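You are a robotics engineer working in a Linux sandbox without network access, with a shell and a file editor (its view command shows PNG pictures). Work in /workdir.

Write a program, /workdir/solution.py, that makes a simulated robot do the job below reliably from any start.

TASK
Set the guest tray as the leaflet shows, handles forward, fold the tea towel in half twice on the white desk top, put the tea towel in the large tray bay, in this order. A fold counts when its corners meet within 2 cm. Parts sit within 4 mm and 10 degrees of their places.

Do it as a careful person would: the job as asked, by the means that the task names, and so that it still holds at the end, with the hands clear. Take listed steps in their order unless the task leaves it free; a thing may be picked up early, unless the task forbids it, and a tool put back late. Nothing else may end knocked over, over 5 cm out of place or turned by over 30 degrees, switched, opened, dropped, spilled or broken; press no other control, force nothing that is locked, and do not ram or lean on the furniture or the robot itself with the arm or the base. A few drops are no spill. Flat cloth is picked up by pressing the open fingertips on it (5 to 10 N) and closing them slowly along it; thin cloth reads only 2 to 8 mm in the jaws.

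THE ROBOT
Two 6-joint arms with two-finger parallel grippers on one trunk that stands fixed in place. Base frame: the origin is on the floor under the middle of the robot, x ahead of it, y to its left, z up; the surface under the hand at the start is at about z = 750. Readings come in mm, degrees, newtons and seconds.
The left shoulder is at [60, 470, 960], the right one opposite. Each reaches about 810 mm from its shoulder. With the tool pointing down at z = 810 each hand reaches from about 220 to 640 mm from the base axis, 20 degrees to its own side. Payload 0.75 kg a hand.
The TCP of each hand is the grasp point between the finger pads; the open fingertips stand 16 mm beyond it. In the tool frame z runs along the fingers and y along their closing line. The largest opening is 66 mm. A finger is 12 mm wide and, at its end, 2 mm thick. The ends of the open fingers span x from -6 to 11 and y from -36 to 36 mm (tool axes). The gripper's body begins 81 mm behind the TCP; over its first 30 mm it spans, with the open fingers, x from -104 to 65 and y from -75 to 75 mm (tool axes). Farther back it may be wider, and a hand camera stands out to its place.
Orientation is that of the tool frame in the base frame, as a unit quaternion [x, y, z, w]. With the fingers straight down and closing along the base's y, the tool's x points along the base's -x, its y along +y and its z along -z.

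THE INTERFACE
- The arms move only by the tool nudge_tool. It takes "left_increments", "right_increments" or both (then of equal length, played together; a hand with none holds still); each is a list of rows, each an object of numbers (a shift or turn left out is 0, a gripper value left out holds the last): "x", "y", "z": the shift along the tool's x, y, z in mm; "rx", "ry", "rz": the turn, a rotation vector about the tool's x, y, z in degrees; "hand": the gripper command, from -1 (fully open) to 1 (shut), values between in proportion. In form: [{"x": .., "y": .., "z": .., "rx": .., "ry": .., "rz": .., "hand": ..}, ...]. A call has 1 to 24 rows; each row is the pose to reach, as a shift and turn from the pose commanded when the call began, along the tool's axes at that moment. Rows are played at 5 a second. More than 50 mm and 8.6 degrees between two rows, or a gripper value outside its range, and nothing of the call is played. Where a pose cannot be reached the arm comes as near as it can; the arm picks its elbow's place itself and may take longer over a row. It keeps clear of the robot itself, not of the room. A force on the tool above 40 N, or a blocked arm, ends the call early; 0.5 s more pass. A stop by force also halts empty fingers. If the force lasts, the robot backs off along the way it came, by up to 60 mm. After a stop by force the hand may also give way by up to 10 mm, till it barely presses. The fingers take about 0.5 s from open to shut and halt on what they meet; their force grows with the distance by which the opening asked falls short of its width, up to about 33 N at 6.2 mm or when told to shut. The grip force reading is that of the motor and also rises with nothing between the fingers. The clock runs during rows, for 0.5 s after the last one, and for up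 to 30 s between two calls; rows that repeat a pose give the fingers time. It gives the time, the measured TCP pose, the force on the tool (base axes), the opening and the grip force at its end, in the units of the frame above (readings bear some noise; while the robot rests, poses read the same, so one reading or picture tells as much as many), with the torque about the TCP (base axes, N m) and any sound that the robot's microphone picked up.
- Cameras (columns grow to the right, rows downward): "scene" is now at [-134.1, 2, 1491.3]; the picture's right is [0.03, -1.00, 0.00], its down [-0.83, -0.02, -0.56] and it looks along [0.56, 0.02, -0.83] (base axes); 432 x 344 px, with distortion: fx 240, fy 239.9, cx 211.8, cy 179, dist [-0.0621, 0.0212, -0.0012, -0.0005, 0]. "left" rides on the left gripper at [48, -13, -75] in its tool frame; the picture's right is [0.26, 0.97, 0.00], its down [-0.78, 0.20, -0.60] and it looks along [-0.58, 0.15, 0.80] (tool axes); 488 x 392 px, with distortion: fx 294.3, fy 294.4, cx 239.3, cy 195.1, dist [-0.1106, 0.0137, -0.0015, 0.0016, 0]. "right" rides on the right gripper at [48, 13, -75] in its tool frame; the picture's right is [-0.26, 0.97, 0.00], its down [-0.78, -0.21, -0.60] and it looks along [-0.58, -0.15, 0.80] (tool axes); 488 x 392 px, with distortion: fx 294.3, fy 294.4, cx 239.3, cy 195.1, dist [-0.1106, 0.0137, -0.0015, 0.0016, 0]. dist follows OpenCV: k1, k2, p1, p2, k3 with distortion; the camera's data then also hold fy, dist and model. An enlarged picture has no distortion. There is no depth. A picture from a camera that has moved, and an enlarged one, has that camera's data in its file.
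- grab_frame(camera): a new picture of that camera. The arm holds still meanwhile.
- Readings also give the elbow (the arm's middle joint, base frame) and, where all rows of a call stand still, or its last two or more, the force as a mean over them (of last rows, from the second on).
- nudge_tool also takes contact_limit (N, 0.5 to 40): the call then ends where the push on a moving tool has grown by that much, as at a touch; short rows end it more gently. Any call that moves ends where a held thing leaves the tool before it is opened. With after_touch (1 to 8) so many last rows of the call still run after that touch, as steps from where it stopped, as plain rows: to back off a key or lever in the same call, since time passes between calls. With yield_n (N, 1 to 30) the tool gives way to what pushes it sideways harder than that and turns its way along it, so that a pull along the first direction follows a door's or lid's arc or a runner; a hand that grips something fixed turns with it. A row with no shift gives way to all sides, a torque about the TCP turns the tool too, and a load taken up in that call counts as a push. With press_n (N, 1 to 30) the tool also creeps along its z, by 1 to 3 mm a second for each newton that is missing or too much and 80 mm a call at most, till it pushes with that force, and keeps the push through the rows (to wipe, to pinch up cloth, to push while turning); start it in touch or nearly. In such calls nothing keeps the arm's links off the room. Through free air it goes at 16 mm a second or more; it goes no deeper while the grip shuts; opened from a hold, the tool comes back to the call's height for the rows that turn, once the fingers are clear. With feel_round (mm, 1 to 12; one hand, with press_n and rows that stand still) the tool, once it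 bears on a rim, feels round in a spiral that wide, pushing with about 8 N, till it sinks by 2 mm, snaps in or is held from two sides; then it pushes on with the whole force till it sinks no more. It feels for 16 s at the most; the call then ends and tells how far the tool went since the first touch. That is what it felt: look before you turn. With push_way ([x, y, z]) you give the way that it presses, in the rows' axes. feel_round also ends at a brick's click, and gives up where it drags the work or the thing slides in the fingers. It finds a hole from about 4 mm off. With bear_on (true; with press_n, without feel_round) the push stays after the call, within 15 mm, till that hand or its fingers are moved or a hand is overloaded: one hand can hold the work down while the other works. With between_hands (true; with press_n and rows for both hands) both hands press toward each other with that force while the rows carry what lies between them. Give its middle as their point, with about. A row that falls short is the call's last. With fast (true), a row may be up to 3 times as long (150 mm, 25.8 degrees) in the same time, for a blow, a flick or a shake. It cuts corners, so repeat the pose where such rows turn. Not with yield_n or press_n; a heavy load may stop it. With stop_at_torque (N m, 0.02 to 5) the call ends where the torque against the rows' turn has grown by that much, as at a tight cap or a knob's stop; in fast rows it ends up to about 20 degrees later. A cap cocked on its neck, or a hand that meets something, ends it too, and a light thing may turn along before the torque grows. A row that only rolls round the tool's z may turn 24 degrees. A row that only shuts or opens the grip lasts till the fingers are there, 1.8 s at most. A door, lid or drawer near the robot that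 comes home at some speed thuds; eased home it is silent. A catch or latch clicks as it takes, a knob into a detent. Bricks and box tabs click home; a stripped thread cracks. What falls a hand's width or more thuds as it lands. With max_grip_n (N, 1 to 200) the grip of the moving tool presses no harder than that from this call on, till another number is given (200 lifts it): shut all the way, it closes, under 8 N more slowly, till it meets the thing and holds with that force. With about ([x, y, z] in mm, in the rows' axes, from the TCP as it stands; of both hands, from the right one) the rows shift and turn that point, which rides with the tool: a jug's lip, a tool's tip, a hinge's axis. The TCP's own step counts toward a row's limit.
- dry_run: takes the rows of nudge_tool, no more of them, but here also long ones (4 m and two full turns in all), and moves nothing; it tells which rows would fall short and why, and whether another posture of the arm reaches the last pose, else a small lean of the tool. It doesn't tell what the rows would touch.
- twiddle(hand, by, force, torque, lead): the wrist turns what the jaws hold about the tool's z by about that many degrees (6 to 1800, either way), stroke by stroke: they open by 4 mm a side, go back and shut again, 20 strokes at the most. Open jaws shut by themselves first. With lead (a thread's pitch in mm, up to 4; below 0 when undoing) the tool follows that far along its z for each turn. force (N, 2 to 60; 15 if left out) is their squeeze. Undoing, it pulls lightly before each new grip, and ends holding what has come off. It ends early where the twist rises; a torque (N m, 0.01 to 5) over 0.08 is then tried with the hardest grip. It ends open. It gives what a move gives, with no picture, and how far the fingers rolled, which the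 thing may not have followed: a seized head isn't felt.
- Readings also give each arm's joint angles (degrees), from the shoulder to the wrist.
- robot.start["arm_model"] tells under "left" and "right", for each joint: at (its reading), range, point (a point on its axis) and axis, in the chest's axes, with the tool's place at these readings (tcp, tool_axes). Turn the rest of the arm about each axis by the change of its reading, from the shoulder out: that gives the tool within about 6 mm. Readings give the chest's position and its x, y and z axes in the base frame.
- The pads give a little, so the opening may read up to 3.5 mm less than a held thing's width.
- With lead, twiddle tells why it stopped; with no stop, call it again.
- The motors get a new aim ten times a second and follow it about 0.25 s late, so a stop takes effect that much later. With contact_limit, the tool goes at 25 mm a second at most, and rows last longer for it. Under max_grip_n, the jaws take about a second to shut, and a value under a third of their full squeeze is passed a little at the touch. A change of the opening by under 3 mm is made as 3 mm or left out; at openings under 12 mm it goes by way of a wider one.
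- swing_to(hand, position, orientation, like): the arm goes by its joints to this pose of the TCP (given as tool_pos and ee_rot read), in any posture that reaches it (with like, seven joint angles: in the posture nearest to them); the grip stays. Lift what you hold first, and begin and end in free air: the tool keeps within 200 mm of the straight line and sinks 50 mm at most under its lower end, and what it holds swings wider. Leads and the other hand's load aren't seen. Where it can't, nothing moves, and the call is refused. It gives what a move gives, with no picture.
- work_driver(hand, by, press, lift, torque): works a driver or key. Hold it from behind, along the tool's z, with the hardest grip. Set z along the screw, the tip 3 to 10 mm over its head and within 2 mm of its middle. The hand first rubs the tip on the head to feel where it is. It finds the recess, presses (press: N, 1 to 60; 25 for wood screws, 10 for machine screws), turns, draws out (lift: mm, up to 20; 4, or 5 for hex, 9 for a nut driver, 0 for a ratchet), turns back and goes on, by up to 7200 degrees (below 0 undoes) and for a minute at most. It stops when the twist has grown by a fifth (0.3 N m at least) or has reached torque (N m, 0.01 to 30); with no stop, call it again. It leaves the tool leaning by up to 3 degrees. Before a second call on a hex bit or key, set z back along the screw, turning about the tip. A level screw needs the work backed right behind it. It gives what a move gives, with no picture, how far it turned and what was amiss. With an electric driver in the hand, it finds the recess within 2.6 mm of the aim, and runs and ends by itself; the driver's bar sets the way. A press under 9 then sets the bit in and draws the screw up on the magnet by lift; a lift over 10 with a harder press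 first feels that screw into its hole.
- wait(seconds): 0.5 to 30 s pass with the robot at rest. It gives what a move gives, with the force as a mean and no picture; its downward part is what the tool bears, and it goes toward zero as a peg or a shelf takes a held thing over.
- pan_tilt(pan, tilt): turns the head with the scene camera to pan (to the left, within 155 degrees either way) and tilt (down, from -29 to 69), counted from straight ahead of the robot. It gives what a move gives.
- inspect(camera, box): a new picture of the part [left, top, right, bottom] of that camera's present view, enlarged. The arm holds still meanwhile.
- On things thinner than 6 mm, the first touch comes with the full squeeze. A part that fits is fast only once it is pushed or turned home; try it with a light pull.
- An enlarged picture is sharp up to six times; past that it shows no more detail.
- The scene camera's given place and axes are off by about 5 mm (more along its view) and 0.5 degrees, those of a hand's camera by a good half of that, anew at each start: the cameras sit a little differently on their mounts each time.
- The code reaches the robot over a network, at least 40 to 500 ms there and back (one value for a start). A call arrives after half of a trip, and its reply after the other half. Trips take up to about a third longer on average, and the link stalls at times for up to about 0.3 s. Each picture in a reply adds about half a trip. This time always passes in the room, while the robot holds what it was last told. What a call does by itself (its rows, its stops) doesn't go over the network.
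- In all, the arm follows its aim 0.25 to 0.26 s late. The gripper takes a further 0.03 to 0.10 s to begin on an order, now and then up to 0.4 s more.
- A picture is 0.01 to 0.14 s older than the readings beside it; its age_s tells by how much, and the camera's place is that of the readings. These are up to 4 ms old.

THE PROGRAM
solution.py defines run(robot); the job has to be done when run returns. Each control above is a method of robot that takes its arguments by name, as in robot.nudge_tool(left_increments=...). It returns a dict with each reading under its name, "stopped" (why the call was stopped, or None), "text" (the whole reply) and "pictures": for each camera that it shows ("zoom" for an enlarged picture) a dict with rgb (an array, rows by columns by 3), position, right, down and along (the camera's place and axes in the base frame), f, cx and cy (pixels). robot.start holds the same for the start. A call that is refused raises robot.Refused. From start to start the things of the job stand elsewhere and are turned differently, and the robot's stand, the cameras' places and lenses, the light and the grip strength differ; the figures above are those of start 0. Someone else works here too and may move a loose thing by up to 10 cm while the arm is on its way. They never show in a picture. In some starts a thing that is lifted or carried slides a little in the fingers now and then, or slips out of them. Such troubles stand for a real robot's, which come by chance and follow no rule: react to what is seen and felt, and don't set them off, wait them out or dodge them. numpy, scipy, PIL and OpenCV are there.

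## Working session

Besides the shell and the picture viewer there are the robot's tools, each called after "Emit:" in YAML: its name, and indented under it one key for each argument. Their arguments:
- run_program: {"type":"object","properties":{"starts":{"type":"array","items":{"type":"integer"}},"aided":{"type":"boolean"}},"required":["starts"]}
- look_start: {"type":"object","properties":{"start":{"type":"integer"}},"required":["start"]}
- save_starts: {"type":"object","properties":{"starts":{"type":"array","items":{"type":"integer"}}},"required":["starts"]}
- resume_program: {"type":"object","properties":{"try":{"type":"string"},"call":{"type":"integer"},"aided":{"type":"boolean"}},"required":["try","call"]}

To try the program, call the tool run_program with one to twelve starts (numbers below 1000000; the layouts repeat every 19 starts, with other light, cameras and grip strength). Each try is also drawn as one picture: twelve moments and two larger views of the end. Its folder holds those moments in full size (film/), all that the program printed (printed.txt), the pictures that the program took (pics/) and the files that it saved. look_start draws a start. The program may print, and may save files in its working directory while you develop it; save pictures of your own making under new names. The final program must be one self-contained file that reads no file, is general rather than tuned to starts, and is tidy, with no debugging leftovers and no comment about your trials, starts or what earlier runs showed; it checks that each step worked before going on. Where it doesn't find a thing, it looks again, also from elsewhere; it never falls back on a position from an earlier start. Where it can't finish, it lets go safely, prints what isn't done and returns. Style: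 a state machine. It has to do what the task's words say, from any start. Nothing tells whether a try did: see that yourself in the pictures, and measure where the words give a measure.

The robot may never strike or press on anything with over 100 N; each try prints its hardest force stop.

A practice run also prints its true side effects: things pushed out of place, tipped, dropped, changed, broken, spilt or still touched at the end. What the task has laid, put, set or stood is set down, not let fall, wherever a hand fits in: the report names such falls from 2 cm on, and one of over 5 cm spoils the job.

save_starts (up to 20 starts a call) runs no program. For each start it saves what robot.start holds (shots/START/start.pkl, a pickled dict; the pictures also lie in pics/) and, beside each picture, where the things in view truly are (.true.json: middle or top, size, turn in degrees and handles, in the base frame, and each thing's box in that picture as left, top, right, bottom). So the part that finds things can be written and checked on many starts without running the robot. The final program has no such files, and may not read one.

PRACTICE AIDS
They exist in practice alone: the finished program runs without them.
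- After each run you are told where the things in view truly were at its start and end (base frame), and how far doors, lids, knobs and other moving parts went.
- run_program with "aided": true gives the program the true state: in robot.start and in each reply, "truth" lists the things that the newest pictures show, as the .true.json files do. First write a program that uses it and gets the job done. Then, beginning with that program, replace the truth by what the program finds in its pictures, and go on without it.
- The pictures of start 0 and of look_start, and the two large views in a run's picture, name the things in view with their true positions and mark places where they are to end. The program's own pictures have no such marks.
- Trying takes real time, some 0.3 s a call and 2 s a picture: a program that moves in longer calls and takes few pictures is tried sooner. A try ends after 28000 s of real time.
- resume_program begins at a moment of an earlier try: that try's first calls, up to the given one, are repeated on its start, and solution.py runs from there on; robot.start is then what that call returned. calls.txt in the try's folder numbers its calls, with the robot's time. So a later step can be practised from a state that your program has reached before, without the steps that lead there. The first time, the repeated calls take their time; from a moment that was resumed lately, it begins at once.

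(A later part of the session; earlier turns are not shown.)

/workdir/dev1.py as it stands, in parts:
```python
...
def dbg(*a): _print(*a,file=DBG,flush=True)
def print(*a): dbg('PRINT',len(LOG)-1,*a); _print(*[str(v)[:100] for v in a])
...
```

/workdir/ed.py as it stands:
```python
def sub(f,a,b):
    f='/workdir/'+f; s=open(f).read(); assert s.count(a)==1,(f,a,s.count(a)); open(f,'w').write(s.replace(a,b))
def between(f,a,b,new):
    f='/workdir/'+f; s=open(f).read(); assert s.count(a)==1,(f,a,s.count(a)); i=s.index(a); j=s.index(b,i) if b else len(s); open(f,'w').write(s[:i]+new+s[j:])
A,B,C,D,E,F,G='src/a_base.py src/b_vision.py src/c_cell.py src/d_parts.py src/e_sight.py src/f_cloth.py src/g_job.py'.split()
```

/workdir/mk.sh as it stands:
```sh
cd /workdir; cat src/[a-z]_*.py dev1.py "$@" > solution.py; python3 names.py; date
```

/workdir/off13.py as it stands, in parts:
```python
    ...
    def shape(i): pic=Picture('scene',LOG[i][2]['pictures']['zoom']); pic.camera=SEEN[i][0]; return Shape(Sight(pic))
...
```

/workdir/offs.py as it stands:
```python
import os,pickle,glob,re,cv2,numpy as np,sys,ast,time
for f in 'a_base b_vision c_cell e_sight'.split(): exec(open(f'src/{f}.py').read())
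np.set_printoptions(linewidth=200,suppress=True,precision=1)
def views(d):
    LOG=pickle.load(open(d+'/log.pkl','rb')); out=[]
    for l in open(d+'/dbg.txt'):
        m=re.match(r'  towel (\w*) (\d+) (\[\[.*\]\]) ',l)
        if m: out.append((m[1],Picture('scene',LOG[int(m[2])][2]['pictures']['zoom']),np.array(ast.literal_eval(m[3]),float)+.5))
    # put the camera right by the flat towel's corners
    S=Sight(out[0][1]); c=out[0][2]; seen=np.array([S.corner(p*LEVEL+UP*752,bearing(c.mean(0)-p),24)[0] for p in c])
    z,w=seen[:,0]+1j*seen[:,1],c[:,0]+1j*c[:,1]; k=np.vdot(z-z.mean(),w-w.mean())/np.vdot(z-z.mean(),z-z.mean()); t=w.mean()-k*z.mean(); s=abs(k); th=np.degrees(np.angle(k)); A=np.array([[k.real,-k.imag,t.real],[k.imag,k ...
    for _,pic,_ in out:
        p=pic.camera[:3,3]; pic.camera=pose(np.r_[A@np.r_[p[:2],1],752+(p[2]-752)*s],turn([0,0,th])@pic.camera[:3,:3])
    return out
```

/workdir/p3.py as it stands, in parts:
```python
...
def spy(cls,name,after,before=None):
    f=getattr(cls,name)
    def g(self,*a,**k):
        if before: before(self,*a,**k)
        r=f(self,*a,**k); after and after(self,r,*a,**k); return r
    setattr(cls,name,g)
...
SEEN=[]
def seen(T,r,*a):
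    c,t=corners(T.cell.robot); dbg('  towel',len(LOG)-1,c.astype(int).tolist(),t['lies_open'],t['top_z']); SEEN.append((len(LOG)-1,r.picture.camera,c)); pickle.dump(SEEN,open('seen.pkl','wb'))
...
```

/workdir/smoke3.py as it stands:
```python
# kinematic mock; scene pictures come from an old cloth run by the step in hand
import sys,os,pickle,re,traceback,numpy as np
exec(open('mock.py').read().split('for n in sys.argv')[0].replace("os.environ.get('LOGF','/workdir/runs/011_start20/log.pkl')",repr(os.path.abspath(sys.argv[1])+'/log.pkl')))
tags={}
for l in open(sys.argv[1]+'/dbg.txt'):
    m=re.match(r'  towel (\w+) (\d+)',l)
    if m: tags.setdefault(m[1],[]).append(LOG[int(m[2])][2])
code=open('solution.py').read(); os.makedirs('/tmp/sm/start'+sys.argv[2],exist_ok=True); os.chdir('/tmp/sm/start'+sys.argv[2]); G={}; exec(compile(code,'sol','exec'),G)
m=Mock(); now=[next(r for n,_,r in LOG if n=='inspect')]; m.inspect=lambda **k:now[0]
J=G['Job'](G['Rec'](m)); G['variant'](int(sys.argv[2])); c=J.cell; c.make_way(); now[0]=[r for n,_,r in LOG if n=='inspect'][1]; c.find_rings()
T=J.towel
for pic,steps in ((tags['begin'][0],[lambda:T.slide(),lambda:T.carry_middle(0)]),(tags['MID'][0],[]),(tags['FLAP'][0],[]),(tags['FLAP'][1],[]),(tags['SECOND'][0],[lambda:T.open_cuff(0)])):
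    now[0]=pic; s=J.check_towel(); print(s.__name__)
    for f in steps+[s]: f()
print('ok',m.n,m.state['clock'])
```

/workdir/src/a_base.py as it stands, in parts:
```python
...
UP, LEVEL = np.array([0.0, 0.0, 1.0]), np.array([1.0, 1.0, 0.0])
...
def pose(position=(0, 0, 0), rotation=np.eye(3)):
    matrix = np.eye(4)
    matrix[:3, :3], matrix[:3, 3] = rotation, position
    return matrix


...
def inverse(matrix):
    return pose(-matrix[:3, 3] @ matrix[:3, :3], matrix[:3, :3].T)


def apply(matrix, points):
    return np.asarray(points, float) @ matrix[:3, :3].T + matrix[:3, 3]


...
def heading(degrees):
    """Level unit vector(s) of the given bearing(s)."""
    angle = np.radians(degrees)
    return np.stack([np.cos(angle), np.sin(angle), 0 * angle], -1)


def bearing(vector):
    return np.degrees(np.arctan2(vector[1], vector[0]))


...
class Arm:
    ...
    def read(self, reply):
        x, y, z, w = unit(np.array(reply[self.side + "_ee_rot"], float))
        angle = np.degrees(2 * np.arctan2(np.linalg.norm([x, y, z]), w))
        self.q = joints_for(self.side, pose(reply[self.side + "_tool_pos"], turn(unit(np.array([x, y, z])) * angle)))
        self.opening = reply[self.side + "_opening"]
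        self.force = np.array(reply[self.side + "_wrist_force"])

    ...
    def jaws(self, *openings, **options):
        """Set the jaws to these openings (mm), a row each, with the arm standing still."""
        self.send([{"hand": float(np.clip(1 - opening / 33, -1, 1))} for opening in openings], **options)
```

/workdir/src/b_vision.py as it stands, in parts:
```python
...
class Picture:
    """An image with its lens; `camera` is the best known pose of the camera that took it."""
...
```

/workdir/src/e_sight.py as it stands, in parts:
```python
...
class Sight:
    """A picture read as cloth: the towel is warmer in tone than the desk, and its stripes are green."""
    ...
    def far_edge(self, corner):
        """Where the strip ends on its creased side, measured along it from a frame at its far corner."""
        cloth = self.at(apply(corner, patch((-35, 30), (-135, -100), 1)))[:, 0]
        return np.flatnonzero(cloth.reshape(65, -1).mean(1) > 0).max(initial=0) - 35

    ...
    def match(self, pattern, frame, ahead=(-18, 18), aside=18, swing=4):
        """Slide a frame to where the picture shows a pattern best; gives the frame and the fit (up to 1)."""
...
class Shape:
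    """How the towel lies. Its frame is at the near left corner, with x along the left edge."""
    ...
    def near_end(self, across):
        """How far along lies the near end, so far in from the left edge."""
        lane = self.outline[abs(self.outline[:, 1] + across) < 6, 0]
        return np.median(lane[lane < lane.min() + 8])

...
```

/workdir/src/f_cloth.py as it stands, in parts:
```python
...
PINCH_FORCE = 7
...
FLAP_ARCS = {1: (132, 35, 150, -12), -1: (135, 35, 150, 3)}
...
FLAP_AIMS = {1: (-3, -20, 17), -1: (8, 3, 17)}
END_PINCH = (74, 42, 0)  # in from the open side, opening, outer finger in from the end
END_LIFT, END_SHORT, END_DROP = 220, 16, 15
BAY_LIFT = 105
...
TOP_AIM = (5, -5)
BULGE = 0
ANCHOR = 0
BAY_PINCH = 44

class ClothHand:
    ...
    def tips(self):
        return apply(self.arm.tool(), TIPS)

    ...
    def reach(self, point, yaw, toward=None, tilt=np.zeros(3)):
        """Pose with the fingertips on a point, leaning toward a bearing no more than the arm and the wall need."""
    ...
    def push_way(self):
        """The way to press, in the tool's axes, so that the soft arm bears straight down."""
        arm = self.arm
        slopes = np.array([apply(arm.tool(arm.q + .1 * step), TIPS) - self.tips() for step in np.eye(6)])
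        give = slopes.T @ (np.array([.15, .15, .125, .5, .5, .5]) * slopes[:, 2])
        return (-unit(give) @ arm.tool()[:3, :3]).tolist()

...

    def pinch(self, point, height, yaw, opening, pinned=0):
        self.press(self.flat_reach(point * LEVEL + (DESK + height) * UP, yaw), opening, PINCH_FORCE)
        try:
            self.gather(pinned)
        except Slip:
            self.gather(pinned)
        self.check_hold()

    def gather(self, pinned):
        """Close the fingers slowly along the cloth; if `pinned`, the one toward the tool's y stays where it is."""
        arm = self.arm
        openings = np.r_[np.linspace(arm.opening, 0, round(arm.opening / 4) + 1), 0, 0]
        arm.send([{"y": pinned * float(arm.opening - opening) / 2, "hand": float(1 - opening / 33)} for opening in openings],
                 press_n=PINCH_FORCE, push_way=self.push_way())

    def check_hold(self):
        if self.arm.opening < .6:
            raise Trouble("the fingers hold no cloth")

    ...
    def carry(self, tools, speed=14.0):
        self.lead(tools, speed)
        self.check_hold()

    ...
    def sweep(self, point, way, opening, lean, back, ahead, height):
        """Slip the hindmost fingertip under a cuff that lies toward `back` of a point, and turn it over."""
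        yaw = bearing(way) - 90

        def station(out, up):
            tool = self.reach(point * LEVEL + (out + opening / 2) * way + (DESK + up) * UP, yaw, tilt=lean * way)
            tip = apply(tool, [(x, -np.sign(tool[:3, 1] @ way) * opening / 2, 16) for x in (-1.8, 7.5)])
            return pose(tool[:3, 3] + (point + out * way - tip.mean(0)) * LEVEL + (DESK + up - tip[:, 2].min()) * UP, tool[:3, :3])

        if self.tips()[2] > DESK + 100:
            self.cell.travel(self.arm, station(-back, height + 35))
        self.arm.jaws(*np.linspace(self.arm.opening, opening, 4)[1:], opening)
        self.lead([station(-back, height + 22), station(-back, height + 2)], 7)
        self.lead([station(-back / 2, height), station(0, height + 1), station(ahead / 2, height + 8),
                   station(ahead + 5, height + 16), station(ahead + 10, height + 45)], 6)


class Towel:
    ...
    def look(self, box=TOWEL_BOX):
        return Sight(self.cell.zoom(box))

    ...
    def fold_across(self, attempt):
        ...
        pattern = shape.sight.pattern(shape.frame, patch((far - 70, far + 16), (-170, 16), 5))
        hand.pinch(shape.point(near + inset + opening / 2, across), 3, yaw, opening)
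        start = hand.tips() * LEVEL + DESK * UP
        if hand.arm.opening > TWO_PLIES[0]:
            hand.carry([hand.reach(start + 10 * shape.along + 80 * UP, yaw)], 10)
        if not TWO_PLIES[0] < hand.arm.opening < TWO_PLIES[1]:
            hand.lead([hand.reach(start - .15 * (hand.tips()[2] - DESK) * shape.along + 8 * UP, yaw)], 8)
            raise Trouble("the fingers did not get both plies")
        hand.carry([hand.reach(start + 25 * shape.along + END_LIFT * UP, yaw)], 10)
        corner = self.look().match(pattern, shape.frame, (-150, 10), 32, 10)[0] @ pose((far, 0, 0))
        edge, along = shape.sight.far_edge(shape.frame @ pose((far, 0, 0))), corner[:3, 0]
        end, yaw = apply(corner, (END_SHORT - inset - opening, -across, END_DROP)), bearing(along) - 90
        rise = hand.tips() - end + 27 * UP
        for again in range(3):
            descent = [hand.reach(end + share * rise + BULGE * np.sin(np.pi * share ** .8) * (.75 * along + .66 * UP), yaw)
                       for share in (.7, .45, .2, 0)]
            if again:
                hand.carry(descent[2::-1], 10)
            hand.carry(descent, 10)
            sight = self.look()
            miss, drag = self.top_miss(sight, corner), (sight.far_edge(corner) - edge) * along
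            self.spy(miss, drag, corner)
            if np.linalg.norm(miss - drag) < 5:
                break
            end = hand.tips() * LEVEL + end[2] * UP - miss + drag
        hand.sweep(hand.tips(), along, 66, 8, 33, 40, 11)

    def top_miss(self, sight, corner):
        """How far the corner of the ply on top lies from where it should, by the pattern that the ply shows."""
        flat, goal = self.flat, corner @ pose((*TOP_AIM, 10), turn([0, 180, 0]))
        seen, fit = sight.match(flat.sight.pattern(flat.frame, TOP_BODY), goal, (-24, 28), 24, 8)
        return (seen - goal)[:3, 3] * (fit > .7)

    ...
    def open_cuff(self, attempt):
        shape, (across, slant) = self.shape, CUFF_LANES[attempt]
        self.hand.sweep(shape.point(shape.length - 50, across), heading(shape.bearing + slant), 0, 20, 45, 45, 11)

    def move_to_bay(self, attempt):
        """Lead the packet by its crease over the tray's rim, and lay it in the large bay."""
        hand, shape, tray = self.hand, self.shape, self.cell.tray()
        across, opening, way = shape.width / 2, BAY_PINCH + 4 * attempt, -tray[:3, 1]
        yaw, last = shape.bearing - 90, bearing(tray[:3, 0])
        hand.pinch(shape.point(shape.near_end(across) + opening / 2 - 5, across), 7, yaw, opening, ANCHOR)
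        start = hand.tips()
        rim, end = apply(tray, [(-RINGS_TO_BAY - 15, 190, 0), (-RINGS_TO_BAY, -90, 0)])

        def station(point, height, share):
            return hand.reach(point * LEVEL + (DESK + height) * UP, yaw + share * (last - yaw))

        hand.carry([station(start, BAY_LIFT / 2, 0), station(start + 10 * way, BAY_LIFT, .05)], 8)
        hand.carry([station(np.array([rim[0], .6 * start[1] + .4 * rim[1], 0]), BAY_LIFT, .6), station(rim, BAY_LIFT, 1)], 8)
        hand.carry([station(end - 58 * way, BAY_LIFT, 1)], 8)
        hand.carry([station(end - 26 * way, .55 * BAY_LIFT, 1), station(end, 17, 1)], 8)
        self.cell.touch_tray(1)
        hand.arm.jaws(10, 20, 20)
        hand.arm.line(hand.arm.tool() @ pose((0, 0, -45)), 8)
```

```bash
cd /workdir && python3 - <<'E'
from ed import *
between(F,'''        hand.carry([hand.reach(start + 25 * shape.along + END_LIFT * UP, yaw)], 10)''','''        hand.sweep(hand.tips(), along, 66, 8, 33, 40, 11)''','''        taken = near + inset + opening
        peak, bulge, aside = [hand.reach(start + 25 * shape.along + (END_LIFT - taken) * UP, yaw)], END_BULGE, 0
        hand.carry(peak, 10)
        for again in range(3):
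            corner = self.look().match(pattern, shape.frame, (-150, 30), 32, 10)[0] @ pose((far, 0, 0))
            edge, along = shape.sight.far_edge(shape.frame @ pose((far, 0, 0))), corner[:3, 0]
            end, yaw = apply(corner, (END_SHORT - taken, aside - across, END_DROP)), bearing(along) - 90
            rise = hand.tips() - end + 27 * UP
            descent = [hand.reach(end + share * rise + bulge * np.sin(np.pi * share ** .8) * (.75 * along + .66 * UP), yaw)
                       for share in (.7, .45, .2, 0)]
            hand.carry(descent, 10)
            sight = self.look()
            miss, drag = self.top_miss(sight, corner), (sight.far_edge(corner) - edge) * along
            self.spy(miss, drag, corner)
            ahead, left, _ = (miss - drag) @ corner[:3, :3]
            if again == 2 or abs(ahead) < 9 and abs(left) < 7:
                break
            bulge, aside = bulge - .7 * ahead, aside - .8 * left
            hand.carry(descent[2::-1] + peak, 10)
''')
sub(F,'END_LIFT, END_SHORT, END_DROP = 220, 16, 15','END_LIFT, END_BULGE, END_SHORT, END_DROP = 264, 17, 18, 15')
sub(F,'BULGE = 0\nANCHOR = 0\n','')
sub(F,', opening, ANCHOR)',', opening)')
sub(F,'def pinch(self, point, height, yaw, opening, pinned=0):','def pinch(self, point, height, yaw, opening):')
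sub(F,'''            self.gather(pinned)
        except Slip:
            self.gather(pinned)''','''            self.gather()
        except Slip:
            self.gather()''')
between(F,'    def gather(self, pinned):','    def check_hold','''    def gather(self):
        """Close the fingers slowly along the cloth."""
        arm = self.arm
        arm.jaws(*np.linspace(arm.opening, 0, round(arm.opening / 4) + 1), 0, 0, press_n=PINCH_FORCE, push_way=self.push_way())

''')
sub(F,'heading(shape.bearing + slant), 0, 20','heading(max(shape.bearing + slant, -28)), 0, 20')
E
cat > p4.py <<'E'
STARTS=[418,419,420,421,422,424,425,428,429,430,432,433]
def variant(n):
    global BAY_PINCH
    k=STARTS.index(n); h,aim=((118,-12),(135,-16),(150,-20))[k%3]; FLAP_ARCS[1]=(132,35,h,(-12,-12,-24)[k%3]); FLAP_AIMS[1]=(-3,aim,17); BAY_PINCH=(44,30)[k%2]
    dbg('VARIANT',h,'B',BAY_PINCH)
E
grep -h "near_end\|STEP fold" runs/034_start400/dbg.txt | head -3; python3 - <<'E'
exec(open('/workdir/offs.py').read())
for d in sorted(glob.glob('/workdir/runs/034_*')):
    LOG=pickle.load(open(d+'/log.pkl','rb')); SEEN={i:(cam,c) for i,cam,c in pickle.load(open(d+'/seen.pkl','rb'))}; out=[]
    for l in open(d+'/dbg.txt'):
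        if l.startswith('SURVEY'): i=int(l.split()[1])
        if l.startswith('STEP fold_across'):
            pic=Picture('scene',LOG[i][2]['pictures']['zoom']); pic.camera,c=SEEN[i]; s=Shape(Sight(pic)); out.append((round(s.near_end(74)),apply(inverse(s.frame),c[0])[:2].round().tolist()))
    print(d[-3:],out)
E
sh mk.sh p3.py p4.py; OMP_NUM_THREADS=1 python3 smoke3.py runs/022_start207 418 | tail -5
```

```text
STEP fold_across 0
399 [(5, [1.0, -14.0])]
400 [(2, [-3.0, -7.0])]
401 [(3, [4.0, -1.0]), (1, [4.0, -4.0]), (-1, [4.0, 3.0])]
402 [(-1, [-9.0, -3.0])]
405 [(4, [1.0, -2.0])]
406 [(0, [-0.0, -9.0])]
407 [(3, [-3.0, -7.0])]
408 [(3, [1.0, -4.0])]
411 [(3, [-1.0, -2.0]), (8, [-1.0, 1.0])]
413 [(4, [3.0, -3.0])]
414 [(-2, [2.0, -8.0])]
417 [(0, [-4.0, -4.0])]
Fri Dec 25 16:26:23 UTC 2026
lay_near_flap
lay_near_flap
fold_across
move_to_bay
ok 91 256.89999999999486
```

Emit:
run_program:
  starts: [418,419,420,421,422,424,425,428,429,430,432,433]
  aided: true

```text
start 418: the program ran to its end; ended at 288 s after 120 calls; force stops 0; side effects: none; picture: runs/035_start418/film.png
truly, at the start (base frame, mm): guest tray middle [401.0, 32.0, 760.0], turned -90.0 degrees; red cup holder middle [458.0, -195.0, 776.0], turned -180.0 degrees; small white cup middle [353.0, -282.0, 786.0], turned -87.0 degrees; yellow cup holder middle [294.0, -195.0, 776.0], turned -180.0 degrees; small white cup middle [441.0, -297.0, 786.0], turned -117.0 degrees; green cup holder middle [547.0, -173.0, 776.0], turned 88.0 degrees; small white cup middle [395.0, -429.0, 780.0], turned -55.0 degrees; blue cup holder middle [376.0, -195.0, 776.0], turned -180.0 degrees; small white cup middle [555.0, -249.0, 786.0], turned -85.0 degrees; tea towel middle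 [478.0, 403.0, 751.0], its own corners [[232.0, 465.0, 752.0], [337.0, 190.0, 751.0], [725.0, 341.0, 754.0], [615.0, 617.0, 752.0]], 99% lying open; white desk top top [507.0, 35.0, 750.0], turned -90.0 degrees; large tray bay top [346.0, 31.0, 755.0], turned -90.0 degrees; cup board middle [414.0, -250.0, 753.0], turned -90.0 degrees
truly, at the end (base frame, mm): guest tray middle [401.0, 32.0, 760.0], turned -90.0 degrees; red cup holder middle [458.0, -195.0, 776.0], turned -180.0 degrees; small white cup middle [353.0, -282.0, 786.0], turned -87.0 degrees; yellow cup holder middle [294.0, -195.0, 776.0], turned -180.0 degrees; small white cup middle [441.0, -297.0, 786.0], turned -117.0 degrees; green cup holder middle [547.0, -173.0, 776.0], turned 88.0 degrees; small white cup middle [395.0, -429.0, 780.0], turned -55.0 degrees; blue cup holder middle [376.0, -195.0, 776.0], turned -180.0 degrees; small white cup middle [555.0, -249.0, 786.0], turned -85.0 degrees; tea towel middle [353.0, 7.0, 761.0], its own corners [[286.0, 106.0, 769.0], [295.0, 120.0, 756.0], [293.0, 113.0, 758.0], [309.0, 117.0, 756.0]], 25% lying open; white desk top top [507.0, 35.0, 750.0], turned -90.0 degrees; large tray bay top [346.0, 31.0, 755.0], turned -90.0 degrees; cup board middle [414.0, -250.0, 753.0], turned -90.0 degrees
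gap 25
real 692 cpu 6

start 419: the program ran to its end; ended at 413 s after 154 calls; force stops 0; side effects: none; picture: runs/035_start419/film.png
truly, at the start (base frame, mm): guest tray middle [415.0, 36.0, 760.0], turned -87.0 degrees; red cup holder middle [460.0, -414.0, 770.0], turned 89.0 degrees; small white cup middle [322.0, -282.0, 786.0], turned -82.0 degrees; yellow cup holder middle [599.0, -400.0, 770.0], turned -87.0 degrees; small white cup middle [362.0, -413.0, 780.0], turned -138.0 degrees; green cup holder middle [540.0, -195.0, 776.0], turned 180.0 degrees; small white cup middle [484.0, -293.0, 786.0], turned 28.0 degrees; blue cup holder middle [376.0, -195.0, 776.0], turned 180.0 degrees; small white cup middle [460.0, -173.0, 786.0], turned 16.0 degrees; tea towel middle [515.0, 358.0, 751.0], its own corners [[315.0, 513.0, 752.0], [301.0, 219.0, 751.0], [718.0, 202.0, 754.0], [727.0, 500.0, 752.0]], 99% lying open; white desk top top [507.0, 34.0, 750.0], turned -90.0 degrees; large tray bay top [361.0, 33.0, 755.0], turned -87.0 degrees; cup board middle [414.0, -250.0, 753.0], turned -90.0 degrees; tray leaflet middle [702.0, -59.0, 883.0], turned -88.0 degrees
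truly, at the end (base frame, mm): guest tray middle [415.0, 36.0, 760.0], turned -87.0 degrees; red cup holder middle [460.0, -414.0, 770.0], turned 89.0 degrees; small white cup middle [322.0, -282.0, 786.0], turned -82.0 degrees; yellow cup holder middle [599.0, -400.0, 770.0], turned -87.0 degrees; small white cup middle [362.0, -413.0, 780.0], turned -138.0 degrees; green cup holder middle [540.0, -195.0, 776.0], turned 180.0 degrees; small white cup middle [484.0, -293.0, 786.0], turned 28.0 degrees; blue cup holder middle [376.0, -195.0, 776.0], turned 180.0 degrees; small white cup middle [460.0, -173.0, 786.0], turned 16.0 degrees; tea towel middle [366.0, 30.0, 760.0], its own corners [[285.0, 115.0, 766.0], [295.0, 127.0, 756.0], [284.0, 121.0, 762.0], [302.0, 133.0, 756.0]], 26% lying open; white desk top top [507.0, 34.0, 750.0], turned -90.0 degrees; large tray bay top [361.0, 33.0, 755.0], turned -87.0 degrees; cup board middle [414.0, -250.0, 753.0], turned -90.0 degrees
fold_across: the fingers did not get both plies
gap 25
real 889 cpu 9

start 420: the program ran to its end; ended at 331 s after 133 calls; force stops 0; side effects: none; picture: runs/035_start420/film.png
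truly, at the start (base frame, mm): guest tray middle [408.0, 26.0, 760.0], turned -93.0 degrees; red cup holder middle [467.0, -189.0, 776.0], turned -179.0 degrees; small white cup middle [305.0, -298.0, 786.0], turned -89.0 degrees; yellow cup holder middle [303.0, -193.0, 776.0], turned -179.0 degrees; small white cup middle [296.0, -388.0, 780.0], turned -143.0 degrees; green cup holder middle [467.0, -397.0, 770.0], turned -1.0 degrees; small white cup middle [583.0, -402.0, 780.0], turned 150.0 degrees; blue cup holder middle [385.0, -191.0, 776.0], turned -179.0 degrees; small white cup middle [386.0, -290.0, 786.0], turned -3.0 degrees; tea towel middle [519.0, 411.0, 751.0], its own corners [[313.0, 558.0, 752.0], [311.0, 263.0, 751.0], [728.0, 264.0, 754.0], [725.0, 561.0, 752.0]], 99% lying open; white desk top top [507.0, 34.0, 750.0], turned -90.0 degrees; large tray bay top [353.0, 29.0, 755.0], turned -93.0 degrees; cup board middle [424.0, -245.0, 753.0], turned -89.0 degrees; tray leaflet middle [699.0, -60.0, 883.0], turned -90.0 degrees
truly, at the end (base frame, mm): guest tray middle [408.0, 26.0, 760.0], turned -93.0 degrees; red cup holder middle [467.0, -189.0, 776.0], turned -179.0 degrees; small white cup middle [305.0, -298.0, 786.0], turned -89.0 degrees; yellow cup holder middle [303.0, -193.0, 776.0], turned -179.0 degrees; small white cup middle [296.0, -388.0, 780.0], turned -143.0 degrees; green cup holder middle [467.0, -397.0, 770.0], turned -1.0 degrees; small white cup middle [583.0, -402.0, 780.0], turned 150.0 degrees; blue cup holder middle [385.0, -191.0, 776.0], turned -179.0 degrees; small white cup middle [386.0, -290.0, 786.0], turned -3.0 degrees; tea towel middle [353.0, 3.0, 761.0], its own corners [[290.0, 109.0, 765.0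], [288.0, 104.0, 756.0], [291.0, 98.0, 760.0], [281.0, 96.0, 756.0]], 24% lying open; white desk top top [507.0, 34.0, 750.0], turned -90.0 degrees; large tray bay top [353.0, 29.0, 755.0], turned -93.0 degrees; cup board middle [424.0, -245.0, 753.0], turned -89.0 degrees
fold_across: the fingers did not get both plies
fold_across: the fingers did not get both plies
gap 16
real 792 cpu 7

start 421: the program ran to its end; ended at 260 s after 108 calls; force stops 0; side effects: none; picture: runs/035_start421/film.png
truly, at the start (base frame, mm): guest tray middle [401.0, 16.0, 760.0], turned -89.0 degrees; red cup holder middle [472.0, -419.0, 770.0], turned -106.0 degrees; small white cup middle [294.0, -300.0, 786.0], turned -90.0 degrees; yellow cup holder middle [294.0, -195.0, 776.0], turned 180.0 degrees; small white cup middle [460.0, -302.0, 786.0], turned -69.0 degrees; green cup holder middle [478.0, -196.0, 776.0], turned 119.0 degrees; small white cup middle [674.0, -350.0, 780.0], turned 1.0 degrees; blue cup holder middle [376.0, -195.0, 776.0], turned 180.0 degrees; small white cup middle [540.0, -300.0, 786.0], turned -90.0 degrees; tea towel middle [502.0, 405.0, 751.0], its own corners [[326.0, 587.0, 752.0], [270.0, 298.0, 751.0], [680.0, 222.0, 754.0], [732.0, 515.0, 752.0]], 99% lying open; white desk top top [507.0, 35.0, 750.0], turned -90.0 degrees; large tray bay top [346.0, 15.0, 755.0], turned -89.0 degrees; cup board middle [414.0, -250.0, 753.0], turned -90.0 degrees; tray leaflet middle [704.0, -37.0, 883.0], turned -88.0 degrees
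truly, at the end (base frame, mm): guest tray middle [401.0, 16.0, 760.0], turned -89.0 degrees; red cup holder middle [472.0, -419.0, 770.0], turned -106.0 degrees; small white cup middle [294.0, -300.0, 786.0], turned -90.0 degrees; yellow cup holder middle [294.0, -195.0, 776.0], turned 180.0 degrees; small white cup middle [460.0, -302.0, 786.0], turned -69.0 degrees; green cup holder middle [478.0, -196.0, 776.0], turned 119.0 degrees; small white cup middle [674.0, -350.0, 780.0], turned 1.0 degrees; blue cup holder middle [376.0, -195.0, 776.0], turned 180.0 degrees; small white cup middle [540.0, -300.0, 786.0], turned -90.0 degrees; tea towel middle [342.0, 12.0, 759.0], its own corners [[248.0, 92.0, 769.0], [266.0, 97.0, 758.0], [264.0, 105.0, 760.0], [267.0, 109.0, 756.0]], 26% lying open; white desk top top [507.0, 35.0, 750.0], turned -90.0 degrees; large tray bay top [346.0, 15.0, 755.0], turned -89.0 degrees; cup board middle [414.0, -250.0, 753.0], turned -90.0 degrees
gap 25
real 593 cpu 6

start 422: the program ran to its end; ended at 333 s after 134 calls; force stops 0; side effects: none; picture: runs/035_start422/film.png
truly, at the start (base frame, mm): guest tray middle [408.0, 18.0, 760.0], turned -93.0 degrees; red cup holder middle [521.0, -428.0, 770.0], turned -84.0 degrees; small white cup middle [294.0, -300.0, 786.0], turned -90.0 degrees; yellow cup holder middle [350.0, -421.0, 770.0], turned 107.0 degrees; small white cup middle [386.0, -288.0, 786.0], turned -80.0 degrees; green cup holder middle [540.0, -195.0, 776.0], turned 180.0 degrees; small white cup middle [696.0, -331.0, 780.0], turned -74.0 degrees; blue cup holder middle [376.0, -195.0, 776.0], turned 180.0 degrees; small white cup middle [485.0, -294.0, 786.0], turned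 -11.0 degrees; tea towel middle [503.0, 400.0, 751.0], its own corners [[328.0, 583.0, 752.0], [271.0, 293.0, 751.0], [681.0, 216.0, 754.0], [733.0, 509.0, 752.0]], 99% lying open; white desk top top [507.0, 34.0, 750.0], turned -90.0 degrees; large tray bay top [354.0, 21.0, 755.0], turned -93.0 degrees; cup board middle [414.0, -250.0, 753.0], turned -90.0 degrees; tray leaflet middle [703.0, -58.0, 883.0], turned -89.0 degrees
truly, at the end (base frame, mm): guest tray middle [408.0, 18.0, 760.0], turned -93.0 degrees; red cup holder middle [521.0, -428.0, 770.0], turned -84.0 degrees; small white cup middle [294.0, -300.0, 786.0], turned -90.0 degrees; yellow cup holder middle [350.0, -421.0, 770.0], turned 107.0 degrees; small white cup middle [386.0, -288.0, 786.0], turned -80.0 degrees; green cup holder middle [540.0, -195.0, 776.0], turned 180.0 degrees; small white cup middle [696.0, -331.0, 780.0], turned -74.0 degrees; blue cup holder middle [376.0, -195.0, 776.0], turned 180.0 degrees; small white cup middle [485.0, -294.0, 786.0], turned -11.0 degrees; tea towel middle [352.0, 7.0, 761.0], its own corners [[286.0, 108.0, 773.0], [286.0, 115.0, 756.0], [276.0, 101.0, 757.0], [297.0, 110.0, 756.0]], 25% lying open; white desk top top [507.0, 34.0, 750.0], turned -90.0 degrees; large tray bay top [354.0, 21.0, 755.0], turned -93.0 degrees; cup board middle [414.0, -250.0, 753.0], turned -90.0 degrees
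gap 23
real 787 cpu 7

start 424: the program ran to its end; ended at 269 s after 109 calls; force stops 0; side effects: none; picture: runs/035_start424/film.png
truly, at the start (base frame, mm): guest tray middle [364.0, -30.0, 760.0], turned -90.0 degrees; red cup holder middle [281.0, -451.0, 770.0], turned 72.0 degrees; small white cup middle [244.0, -350.0, 786.0], turned -90.0 degrees; yellow cup holder middle [244.0, -245.0, 776.0], turned 180.0 degrees; small white cup middle [384.0, -339.0, 786.0], turned 169.0 degrees; green cup holder middle [439.0, -239.0, 776.0], turned 54.0 degrees; small white cup middle [450.0, -468.0, 780.0], turned 2.0 degrees; blue cup holder middle [326.0, -245.0, 776.0], turned 180.0 degrees; small white cup middle [666.0, -360.0, 780.0], turned -66.0 degrees; tea towel middle [487.0, 371.0, 751.0], its own corners [[303.0, 545.0, 752.0], [260.0, 253.0, 751.0], [673.0, 196.0, 754.0], [712.0, 491.0, 752.0]], 99% lying open; white desk top top [457.0, -16.0, 750.0], turned -90.0 degrees; large tray bay top [309.0, -30.0, 755.0], turned -90.0 degrees; cup board middle [364.0, -300.0, 753.0], turned -90.0 degrees; tray leaflet middle [648.0, -92.0, 883.0], turned -88.0 degrees
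truly, at the end (base frame, mm): guest tray middle [364.0, -30.0, 760.0], turned -90.0 degrees; red cup holder middle [281.0, -451.0, 770.0], turned 72.0 degrees; small white cup middle [244.0, -350.0, 786.0], turned -90.0 degrees; yellow cup holder middle [244.0, -245.0, 776.0], turned 180.0 degrees; small white cup middle [384.0, -339.0, 786.0], turned 169.0 degrees; green cup holder middle [439.0, -239.0, 776.0], turned 54.0 degrees; small white cup middle [450.0, -468.0, 780.0], turned 2.0 degrees; blue cup holder middle [326.0, -245.0, 776.0], turned 180.0 degrees; small white cup middle [666.0, -360.0, 780.0], turned -66.0 degrees; tea towel middle [318.0, -36.0, 761.0], its own corners [[254.0, 65.0, 765.0], [264.0, 61.0, 760.0], [259.0, 67.0, 758.0], [256.0, 72.0, 756.0]], 24% lying open; white desk top top [457.0, -16.0, 750.0], turned -90.0 degrees; large tray bay top [309.0, -30.0, 755.0], turned -90.0 degrees; cup board middle [364.0, -300.0, 753.0], turned -90.0 degrees
gap 14
real 626 cpu 6

start 425: the program ran to its end; ended at 348 s after 141 calls; force stops 0; side effects: none; picture: runs/035_start425/film.png
truly, at the start (base frame, mm): guest tray middle [400.0, 49.0, 760.0], turned -93.0 degrees; red cup holder middle [450.0, -175.0, 776.0], turned 179.0 degrees; small white cup middle [455.0, -429.0, 780.0], turned 83.0 degrees; yellow cup holder middle [287.0, -172.0, 776.0], turned 179.0 degrees; small white cup middle [458.0, -267.0, 786.0], turned -6.0 degrees; green cup holder middle [643.0, -411.0, 770.0], turned 89.0 degrees; small white cup middle [542.0, -251.0, 786.0], turned 152.0 degrees; blue cup holder middle [365.0, -169.0, 776.0], turned 9.0 degrees; small white cup middle [546.0, -170.0, 786.0], turned -87.0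 degrees; tea towel middle [496.0, 405.0, 751.0], its own corners [[340.0, 605.0, 752.0], [253.0, 323.0, 751.0], [653.0, 204.0, 754.0], [735.0, 490.0, 752.0]], 99% lying open; white desk top top [507.0, 34.0, 750.0], turned -90.0 degrees; large tray bay top [346.0, 52.0, 755.0], turned -93.0 degrees; cup board middle [405.0, -229.0, 753.0], turned -91.0 degrees
truly, at the end (base frame, mm): guest tray middle [400.0, 49.0, 760.0], turned -93.0 degrees; red cup holder middle [450.0, -175.0, 776.0], turned 179.0 degrees; small white cup middle [455.0, -429.0, 780.0], turned 83.0 degrees; yellow cup holder middle [287.0, -172.0, 776.0], turned 179.0 degrees; small white cup middle [458.0, -267.0, 786.0], turned -6.0 degrees; green cup holder middle [643.0, -411.0, 770.0], turned 89.0 degrees; small white cup middle [542.0, -251.0, 786.0], turned 152.0 degrees; blue cup holder middle [365.0, -169.0, 776.0], turned 9.0 degrees; small white cup middle [546.0, -170.0, 786.0], turned -87.0 degrees; tea towel middle [345.0, 30.0, 760.0], its own corners [[274.0, 130.0, 763.0], [280.0, 129.0, 756.0], [273.0, 127.0, 757.0], [275.0, 127.0, 756.0]], 25% lying open; white desk top top [507.0, 34.0, 750.0], turned -90.0 degrees; large tray bay top [346.0, 52.0, 755.0], turned -93.0 degrees; cup board middle [405.0, -229.0, 753.0], turned -91.0 degrees
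gap 7
real 723 cpu 8

start 428: the program ran to its end; ended at 390 s after 130 calls; force stops 0; side effects: none; picture: runs/035_start428/film.png
truly, at the start (base frame, mm): guest tray middle [395.0, 26.0, 760.0], turned -92.0 degrees; red cup holder middle [443.0, -190.0, 776.0], turned -178.0 degrees; small white cup middle [452.0, -410.0, 780.0], turned 20.0 degrees; yellow cup holder middle [280.0, -195.0, 776.0], turned -178.0 degrees; small white cup middle [318.0, -336.0, 786.0], turned -35.0 degrees; green cup holder middle [525.0, -188.0, 776.0], turned -178.0 degrees; small white cup middle [414.0, -286.0, 786.0], turned 117.0 degrees; blue cup holder middle [362.0, -193.0, 776.0], turned -178.0 degrees; small white cup middle [599.0, -389.0, 780.0], turned 2.0 degrees; tea towel middle [518.0, 359.0, 751.0], its own corners [[303.0, 492.0, 752.0], [320.0, 198.0, 751.0], [736.0, 225.0, 754.0], [714.0, 522.0, 752.0]], 99% lying open; white desk top top [507.0, 34.0, 750.0], turned -90.0 degrees; large tray bay top [341.0, 27.0, 755.0], turned -92.0 degrees; cup board middle [401.0, -246.0, 753.0], turned -88.0 degrees; tray leaflet middle [704.0, -74.0, 883.0], turned -89.0 degrees
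truly, at the end (base frame, mm): guest tray middle [395.0, 26.0, 760.0], turned -92.0 degrees; red cup holder middle [443.0, -190.0, 776.0], turned -178.0 degrees; small white cup middle [452.0, -410.0, 780.0], turned 20.0 degrees; yellow cup holder middle [280.0, -195.0, 776.0], turned -178.0 degrees; small white cup middle [318.0, -336.0, 786.0], turned -35.0 degrees; green cup holder middle [525.0, -188.0, 776.0], turned -178.0 degrees; small white cup middle [414.0, -286.0, 786.0], turned 117.0 degrees; blue cup holder middle [362.0, -193.0, 776.0], turned -178.0 degrees; small white cup middle [599.0, -389.0, 780.0], turned 2.0 degrees; tea towel middle [333.0, 19.0, 760.0], its own corners [[254.0, 104.0, 767.0], [268.0, 120.0, 756.0], [253.0, 116.0, 756.0], [271.0, 127.0, 756.0]], 26% lying open; white desk top top [507.0, 34.0, 750.0], turned -90.0 degrees; large tray bay top [341.0, 27.0, 755.0], turned -92.0 degrees; cup board middle [401.0, -246.0, 753.0], turned -88.0 degrees
move_to_bay: the left arm was stopped: stopped in row 16 (left hand): the held thing left the tool; 
gap 29
real 876 cpu 7

start 429: the program ran to its end; ended at 391 s after 145 calls; force stops 0; side effects: none; picture: runs/035_start429/film.png
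truly, at the start (base frame, mm): guest tray middle [399.0, 32.0, 760.0], turned -87.0 degrees; red cup holder middle [445.0, -179.0, 776.0], turned 179.0 degrees; small white cup middle [317.0, -272.0, 786.0], turned -57.0 degrees; yellow cup holder middle [281.0, -178.0, 776.0], turned 179.0 degrees; small white cup middle [348.0, -384.0, 780.0], turned 157.0 degrees; green cup holder middle [523.0, -247.0, 776.0], turned 7.0 degrees; small white cup middle [444.0, -284.0, 786.0], turned -91.0 degrees; blue cup holder middle [363.0, -179.0, 776.0], turned 179.0 degrees; small white cup middle [526.0, -342.0, 783.0], turned 169.0 degrees; tea towel middle [525.0, 413.0, 751.0], its own corners [[300.0, 528.0, 752.0], [340.0, 236.0, 751.0], [753.0, 298.0, 754.0], [707.0, 591.0, 752.0]], 99% lying open; white desk top top [507.0, 34.0, 750.0], turned -90.0 degrees; large tray bay top [345.0, 29.0, 755.0], turned -87.0 degrees; cup board middle [401.0, -234.0, 753.0], turned -91.0 degrees; tray leaflet middle [702.0, -35.0, 883.0], turned -88.0 degrees
truly, at the end (base frame, mm): guest tray middle [399.0, 32.0, 760.0], turned -87.0 degrees; red cup holder middle [445.0, -179.0, 776.0], turned 179.0 degrees; small white cup middle [317.0, -272.0, 786.0], turned -57.0 degrees; yellow cup holder middle [281.0, -178.0, 776.0], turned 179.0 degrees; small white cup middle [348.0, -384.0, 780.0], turned 157.0 degrees; green cup holder middle [523.0, -247.0, 776.0], turned 7.0 degrees; small white cup middle [444.0, -284.0, 786.0], turned -91.0 degrees; blue cup holder middle [363.0, -179.0, 776.0], turned 179.0 degrees; small white cup middle [526.0, -342.0, 783.0], turned 169.0 degrees; tea towel middle [347.0, 5.0, 760.0], its own corners [[271.0, 94.0, 772.0], [281.0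, 97.0, 760.0], [273.0, 97.0, 762.0], [272.0, 103.0, 756.0]], 25% lying open; white desk top top [507.0, 34.0, 750.0], turned -90.0 degrees; large tray bay top [345.0, 29.0, 755.0], turned -87.0 degrees; cup board middle [401.0, -234.0, 753.0], turned -91.0 degrees
fold_across: the fingers did not get both plies
gap 11
real 826 cpu 8

start 430: the program ran to its end; ended at 274 s after 108 calls; force stops 0; side effects: none; picture: runs/035_start430/film.png
truly, at the start (base frame, mm): guest tray middle [403.0, 24.0, 760.0], turned -91.0 degrees; red cup holder middle [435.0, -192.0, 776.0], turned -179.0 degrees; small white cup middle [292.0, -403.0, 780.0], turned 45.0 degrees; yellow cup holder middle [271.0, -194.0, 776.0], turned -179.0 degrees; small white cup middle [394.0, -293.0, 786.0], turned -80.0 degrees; green cup holder middle [517.0, -191.0, 776.0], turned -179.0 degrees; small white cup middle [459.0, -427.0, 780.0], turned -161.0 degrees; blue cup holder middle [353.0, -193.0, 776.0], turned -179.0 degrees; small white cup middle [497.0, -279.0, 786.0], turned 87.0 degrees; tea towel middle [527.0, 429.0, 751.0], its own corners [[290.0, 517.0, 752.0], [364.0, 232.0, 751.0], [767.0, 341.0, 754.0], [686.0, 628.0, 752.0]], 99% lying open; white desk top top [507.0, 34.0, 750.0], turned -90.0 degrees; large tray bay top [349.0, 24.0, 755.0], turned -91.0 degrees; cup board middle [392.0, -247.0, 753.0], turned -89.0 degrees; tray leaflet middle [705.0, -74.0, 883.0], turned -92.0 degrees
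truly, at the end (base frame, mm): guest tray middle [403.0, 24.0, 760.0], turned -91.0 degrees; red cup holder middle [435.0, -192.0, 776.0], turned -179.0 degrees; small white cup middle [292.0, -403.0, 780.0], turned 45.0 degrees; yellow cup holder middle [271.0, -194.0, 776.0], turned -179.0 degrees; small white cup middle [394.0, -293.0, 786.0], turned -80.0 degrees; green cup holder middle [517.0, -191.0, 776.0], turned -179.0 degrees; small white cup middle [459.0, -427.0, 780.0], turned -161.0 degrees; blue cup holder middle [353.0, -193.0, 776.0], turned -179.0 degrees; small white cup middle [497.0, -279.0, 786.0], turned 87.0 degrees; tea towel middle [346.0, 18.0, 760.0], its own corners [[270.0, 105.0, 768.0], [284.0, 117.0, 758.0], [270.0, 115.0, 758.0], [279.0, 123.0, 756.0]], 25% lying open; white desk top top [507.0, 34.0, 750.0], turned -90.0 degrees; large tray bay top [349.0, 24.0, 755.0], turned -91.0 degrees; cup board middle [392.0, -247.0, 753.0], turned -89.0 degrees
gap 20
real 652 cpu 6

start 432: the program ran to its end; ended at 302 s after 115 calls; force stops 0; side effects: none; picture: runs/035_start432/film.png
truly, at the start (base frame, mm): guest tray middle [405.0, 44.0, 760.0], turned -86.0 degrees; red cup holder middle [446.0, -180.0, 776.0], turned -177.0 degrees; small white cup middle [288.0, -294.0, 786.0], turned -87.0 degrees; yellow cup holder middle [343.0, -185.0, 776.0], turned -99.0 degrees; small white cup middle [455.0, -279.0, 786.0], turned 162.0 degrees; green cup holder middle [528.0, -176.0, 776.0], turned -177.0 degrees; small white cup middle [708.0, -313.0, 780.0], turned -93.0 degrees; blue cup holder middle [361.0, -444.0, 770.0], turned 46.0 degrees; small white cup middle [545.0, -400.0, 780.0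], turned -147.0 degrees; tea towel middle [484.0, 404.0, 751.0], its own corners [[312.0, 589.0, 752.0], [250.0, 301.0, 751.0], [659.0, 218.0, 754.0], [716.0, 510.0, 752.0]], 99% lying open; white desk top top [507.0, 35.0, 750.0], turned -90.0 degrees; large tray bay top [350.0, 40.0, 755.0], turned -86.0 degrees; cup board middle [405.0, -237.0, 753.0], turned -87.0 degrees; tray leaflet middle [704.0, -42.0, 883.0], turned -91.0 degrees
truly, at the end (base frame, mm): guest tray middle [405.0, 44.0, 760.0], turned -86.0 degrees; red cup holder middle [446.0, -180.0, 776.0], turned -177.0 degrees; small white cup middle [288.0, -294.0, 786.0], turned -87.0 degrees; yellow cup holder middle [343.0, -185.0, 776.0], turned -99.0 degrees; small white cup middle [455.0, -279.0, 786.0], turned 162.0 degrees; green cup holder middle [528.0, -176.0, 776.0], turned -177.0 degrees; small white cup middle [708.0, -313.0, 780.0], turned -93.0 degrees; blue cup holder middle [361.0, -444.0, 770.0], turned 46.0 degrees; small white cup middle [545.0, -400.0, 780.0], turned -147.0 degrees; tea towel middle [353.0, 25.0, 760.0], its own corners [[276.0, 118.0, 766.0], [280.0, 118.0, 756.0], [270.0, 107.0, 759.0], [283.0, 126.0, 757.0]], 25% lying open; white desk top top [507.0, 35.0, 750.0], turned -90.0 degrees; large tray bay top [350.0, 40.0, 755.0], turned -86.0 degrees; cup board middle [405.0, -237.0, 753.0], turned -87.0 degrees
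gap 23
real 699 cpu 7

start 433: the program ran to its end; ended at 276 s after 109 calls; force stops 0; side effects: none; picture: runs/035_start433/film.png
truly, at the start (base frame, mm): guest tray middle [403.0, 18.0, 760.0], turned -89.0 degrees; red cup holder middle [458.0, -195.0, 776.0], turned -180.0 degrees; small white cup middle [485.0, -422.0, 780.0], turned -79.0 degrees; yellow cup holder middle [294.0, -195.0, 776.0], turned -180.0 degrees; small white cup middle [355.0, -329.0, 786.0], turned 89.0 degrees; green cup holder middle [540.0, -195.0, 776.0], turned -180.0 degrees; small white cup middle [458.0, -300.0, 786.0], turned -90.0 degrees; blue cup holder middle [376.0, -195.0, 776.0], turned -180.0 degrees; small white cup middle [540.0, -300.0, 786.0], turned -90.0 degrees; tea towel middle [546.0, 355.0, 751.0], its own corners [[322.0, 473.0, 752.0], [359.0, 180.0, 751.0], [772.0, 237.0, 754.0], [729.0, 532.0, 752.0]], 99% lying open; white desk top top [507.0, 35.0, 750.0], turned -90.0 degrees; large tray bay top [348.0, 17.0, 755.0], turned -89.0 degrees; cup board middle [414.0, -250.0, 753.0], turned -90.0 degrees; tray leaflet middle [703.0, -63.0, 883.0], turned -90.0 degrees
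truly, at the end (base frame, mm): guest tray middle [403.0, 18.0, 760.0], turned -89.0 degrees; red cup holder middle [458.0, -195.0, 776.0], turned -180.0 degrees; small white cup middle [485.0, -422.0, 780.0], turned -79.0 degrees; yellow cup holder middle [294.0, -195.0, 776.0], turned -180.0 degrees; small white cup middle [355.0, -329.0, 786.0], turned 89.0 degrees; green cup holder middle [540.0, -195.0, 776.0], turned -180.0 degrees; small white cup middle [458.0, -300.0, 786.0], turned -90.0 degrees; blue cup holder middle [376.0, -195.0, 776.0], turned -180.0 degrees; small white cup middle [540.0, -300.0, 786.0], turned -90.0 degrees; tea towel middle [349.0, 9.0, 759.0], its own corners [[270.0, 103.0, 764.0], [276.0, 103.0, 758.0], [272.0, 106.0, 756.0], [283.0, 107.0, 756.0]], 26% lying open; white desk top top [507.0, 35.0, 750.0], turned -90.0 degrees; large tray bay top [348.0, 17.0, 755.0], turned -89.0 degrees; cup board middle [414.0, -250.0, 753.0], turned -90.0 degrees
gap 14
real 639 cpu 6
```

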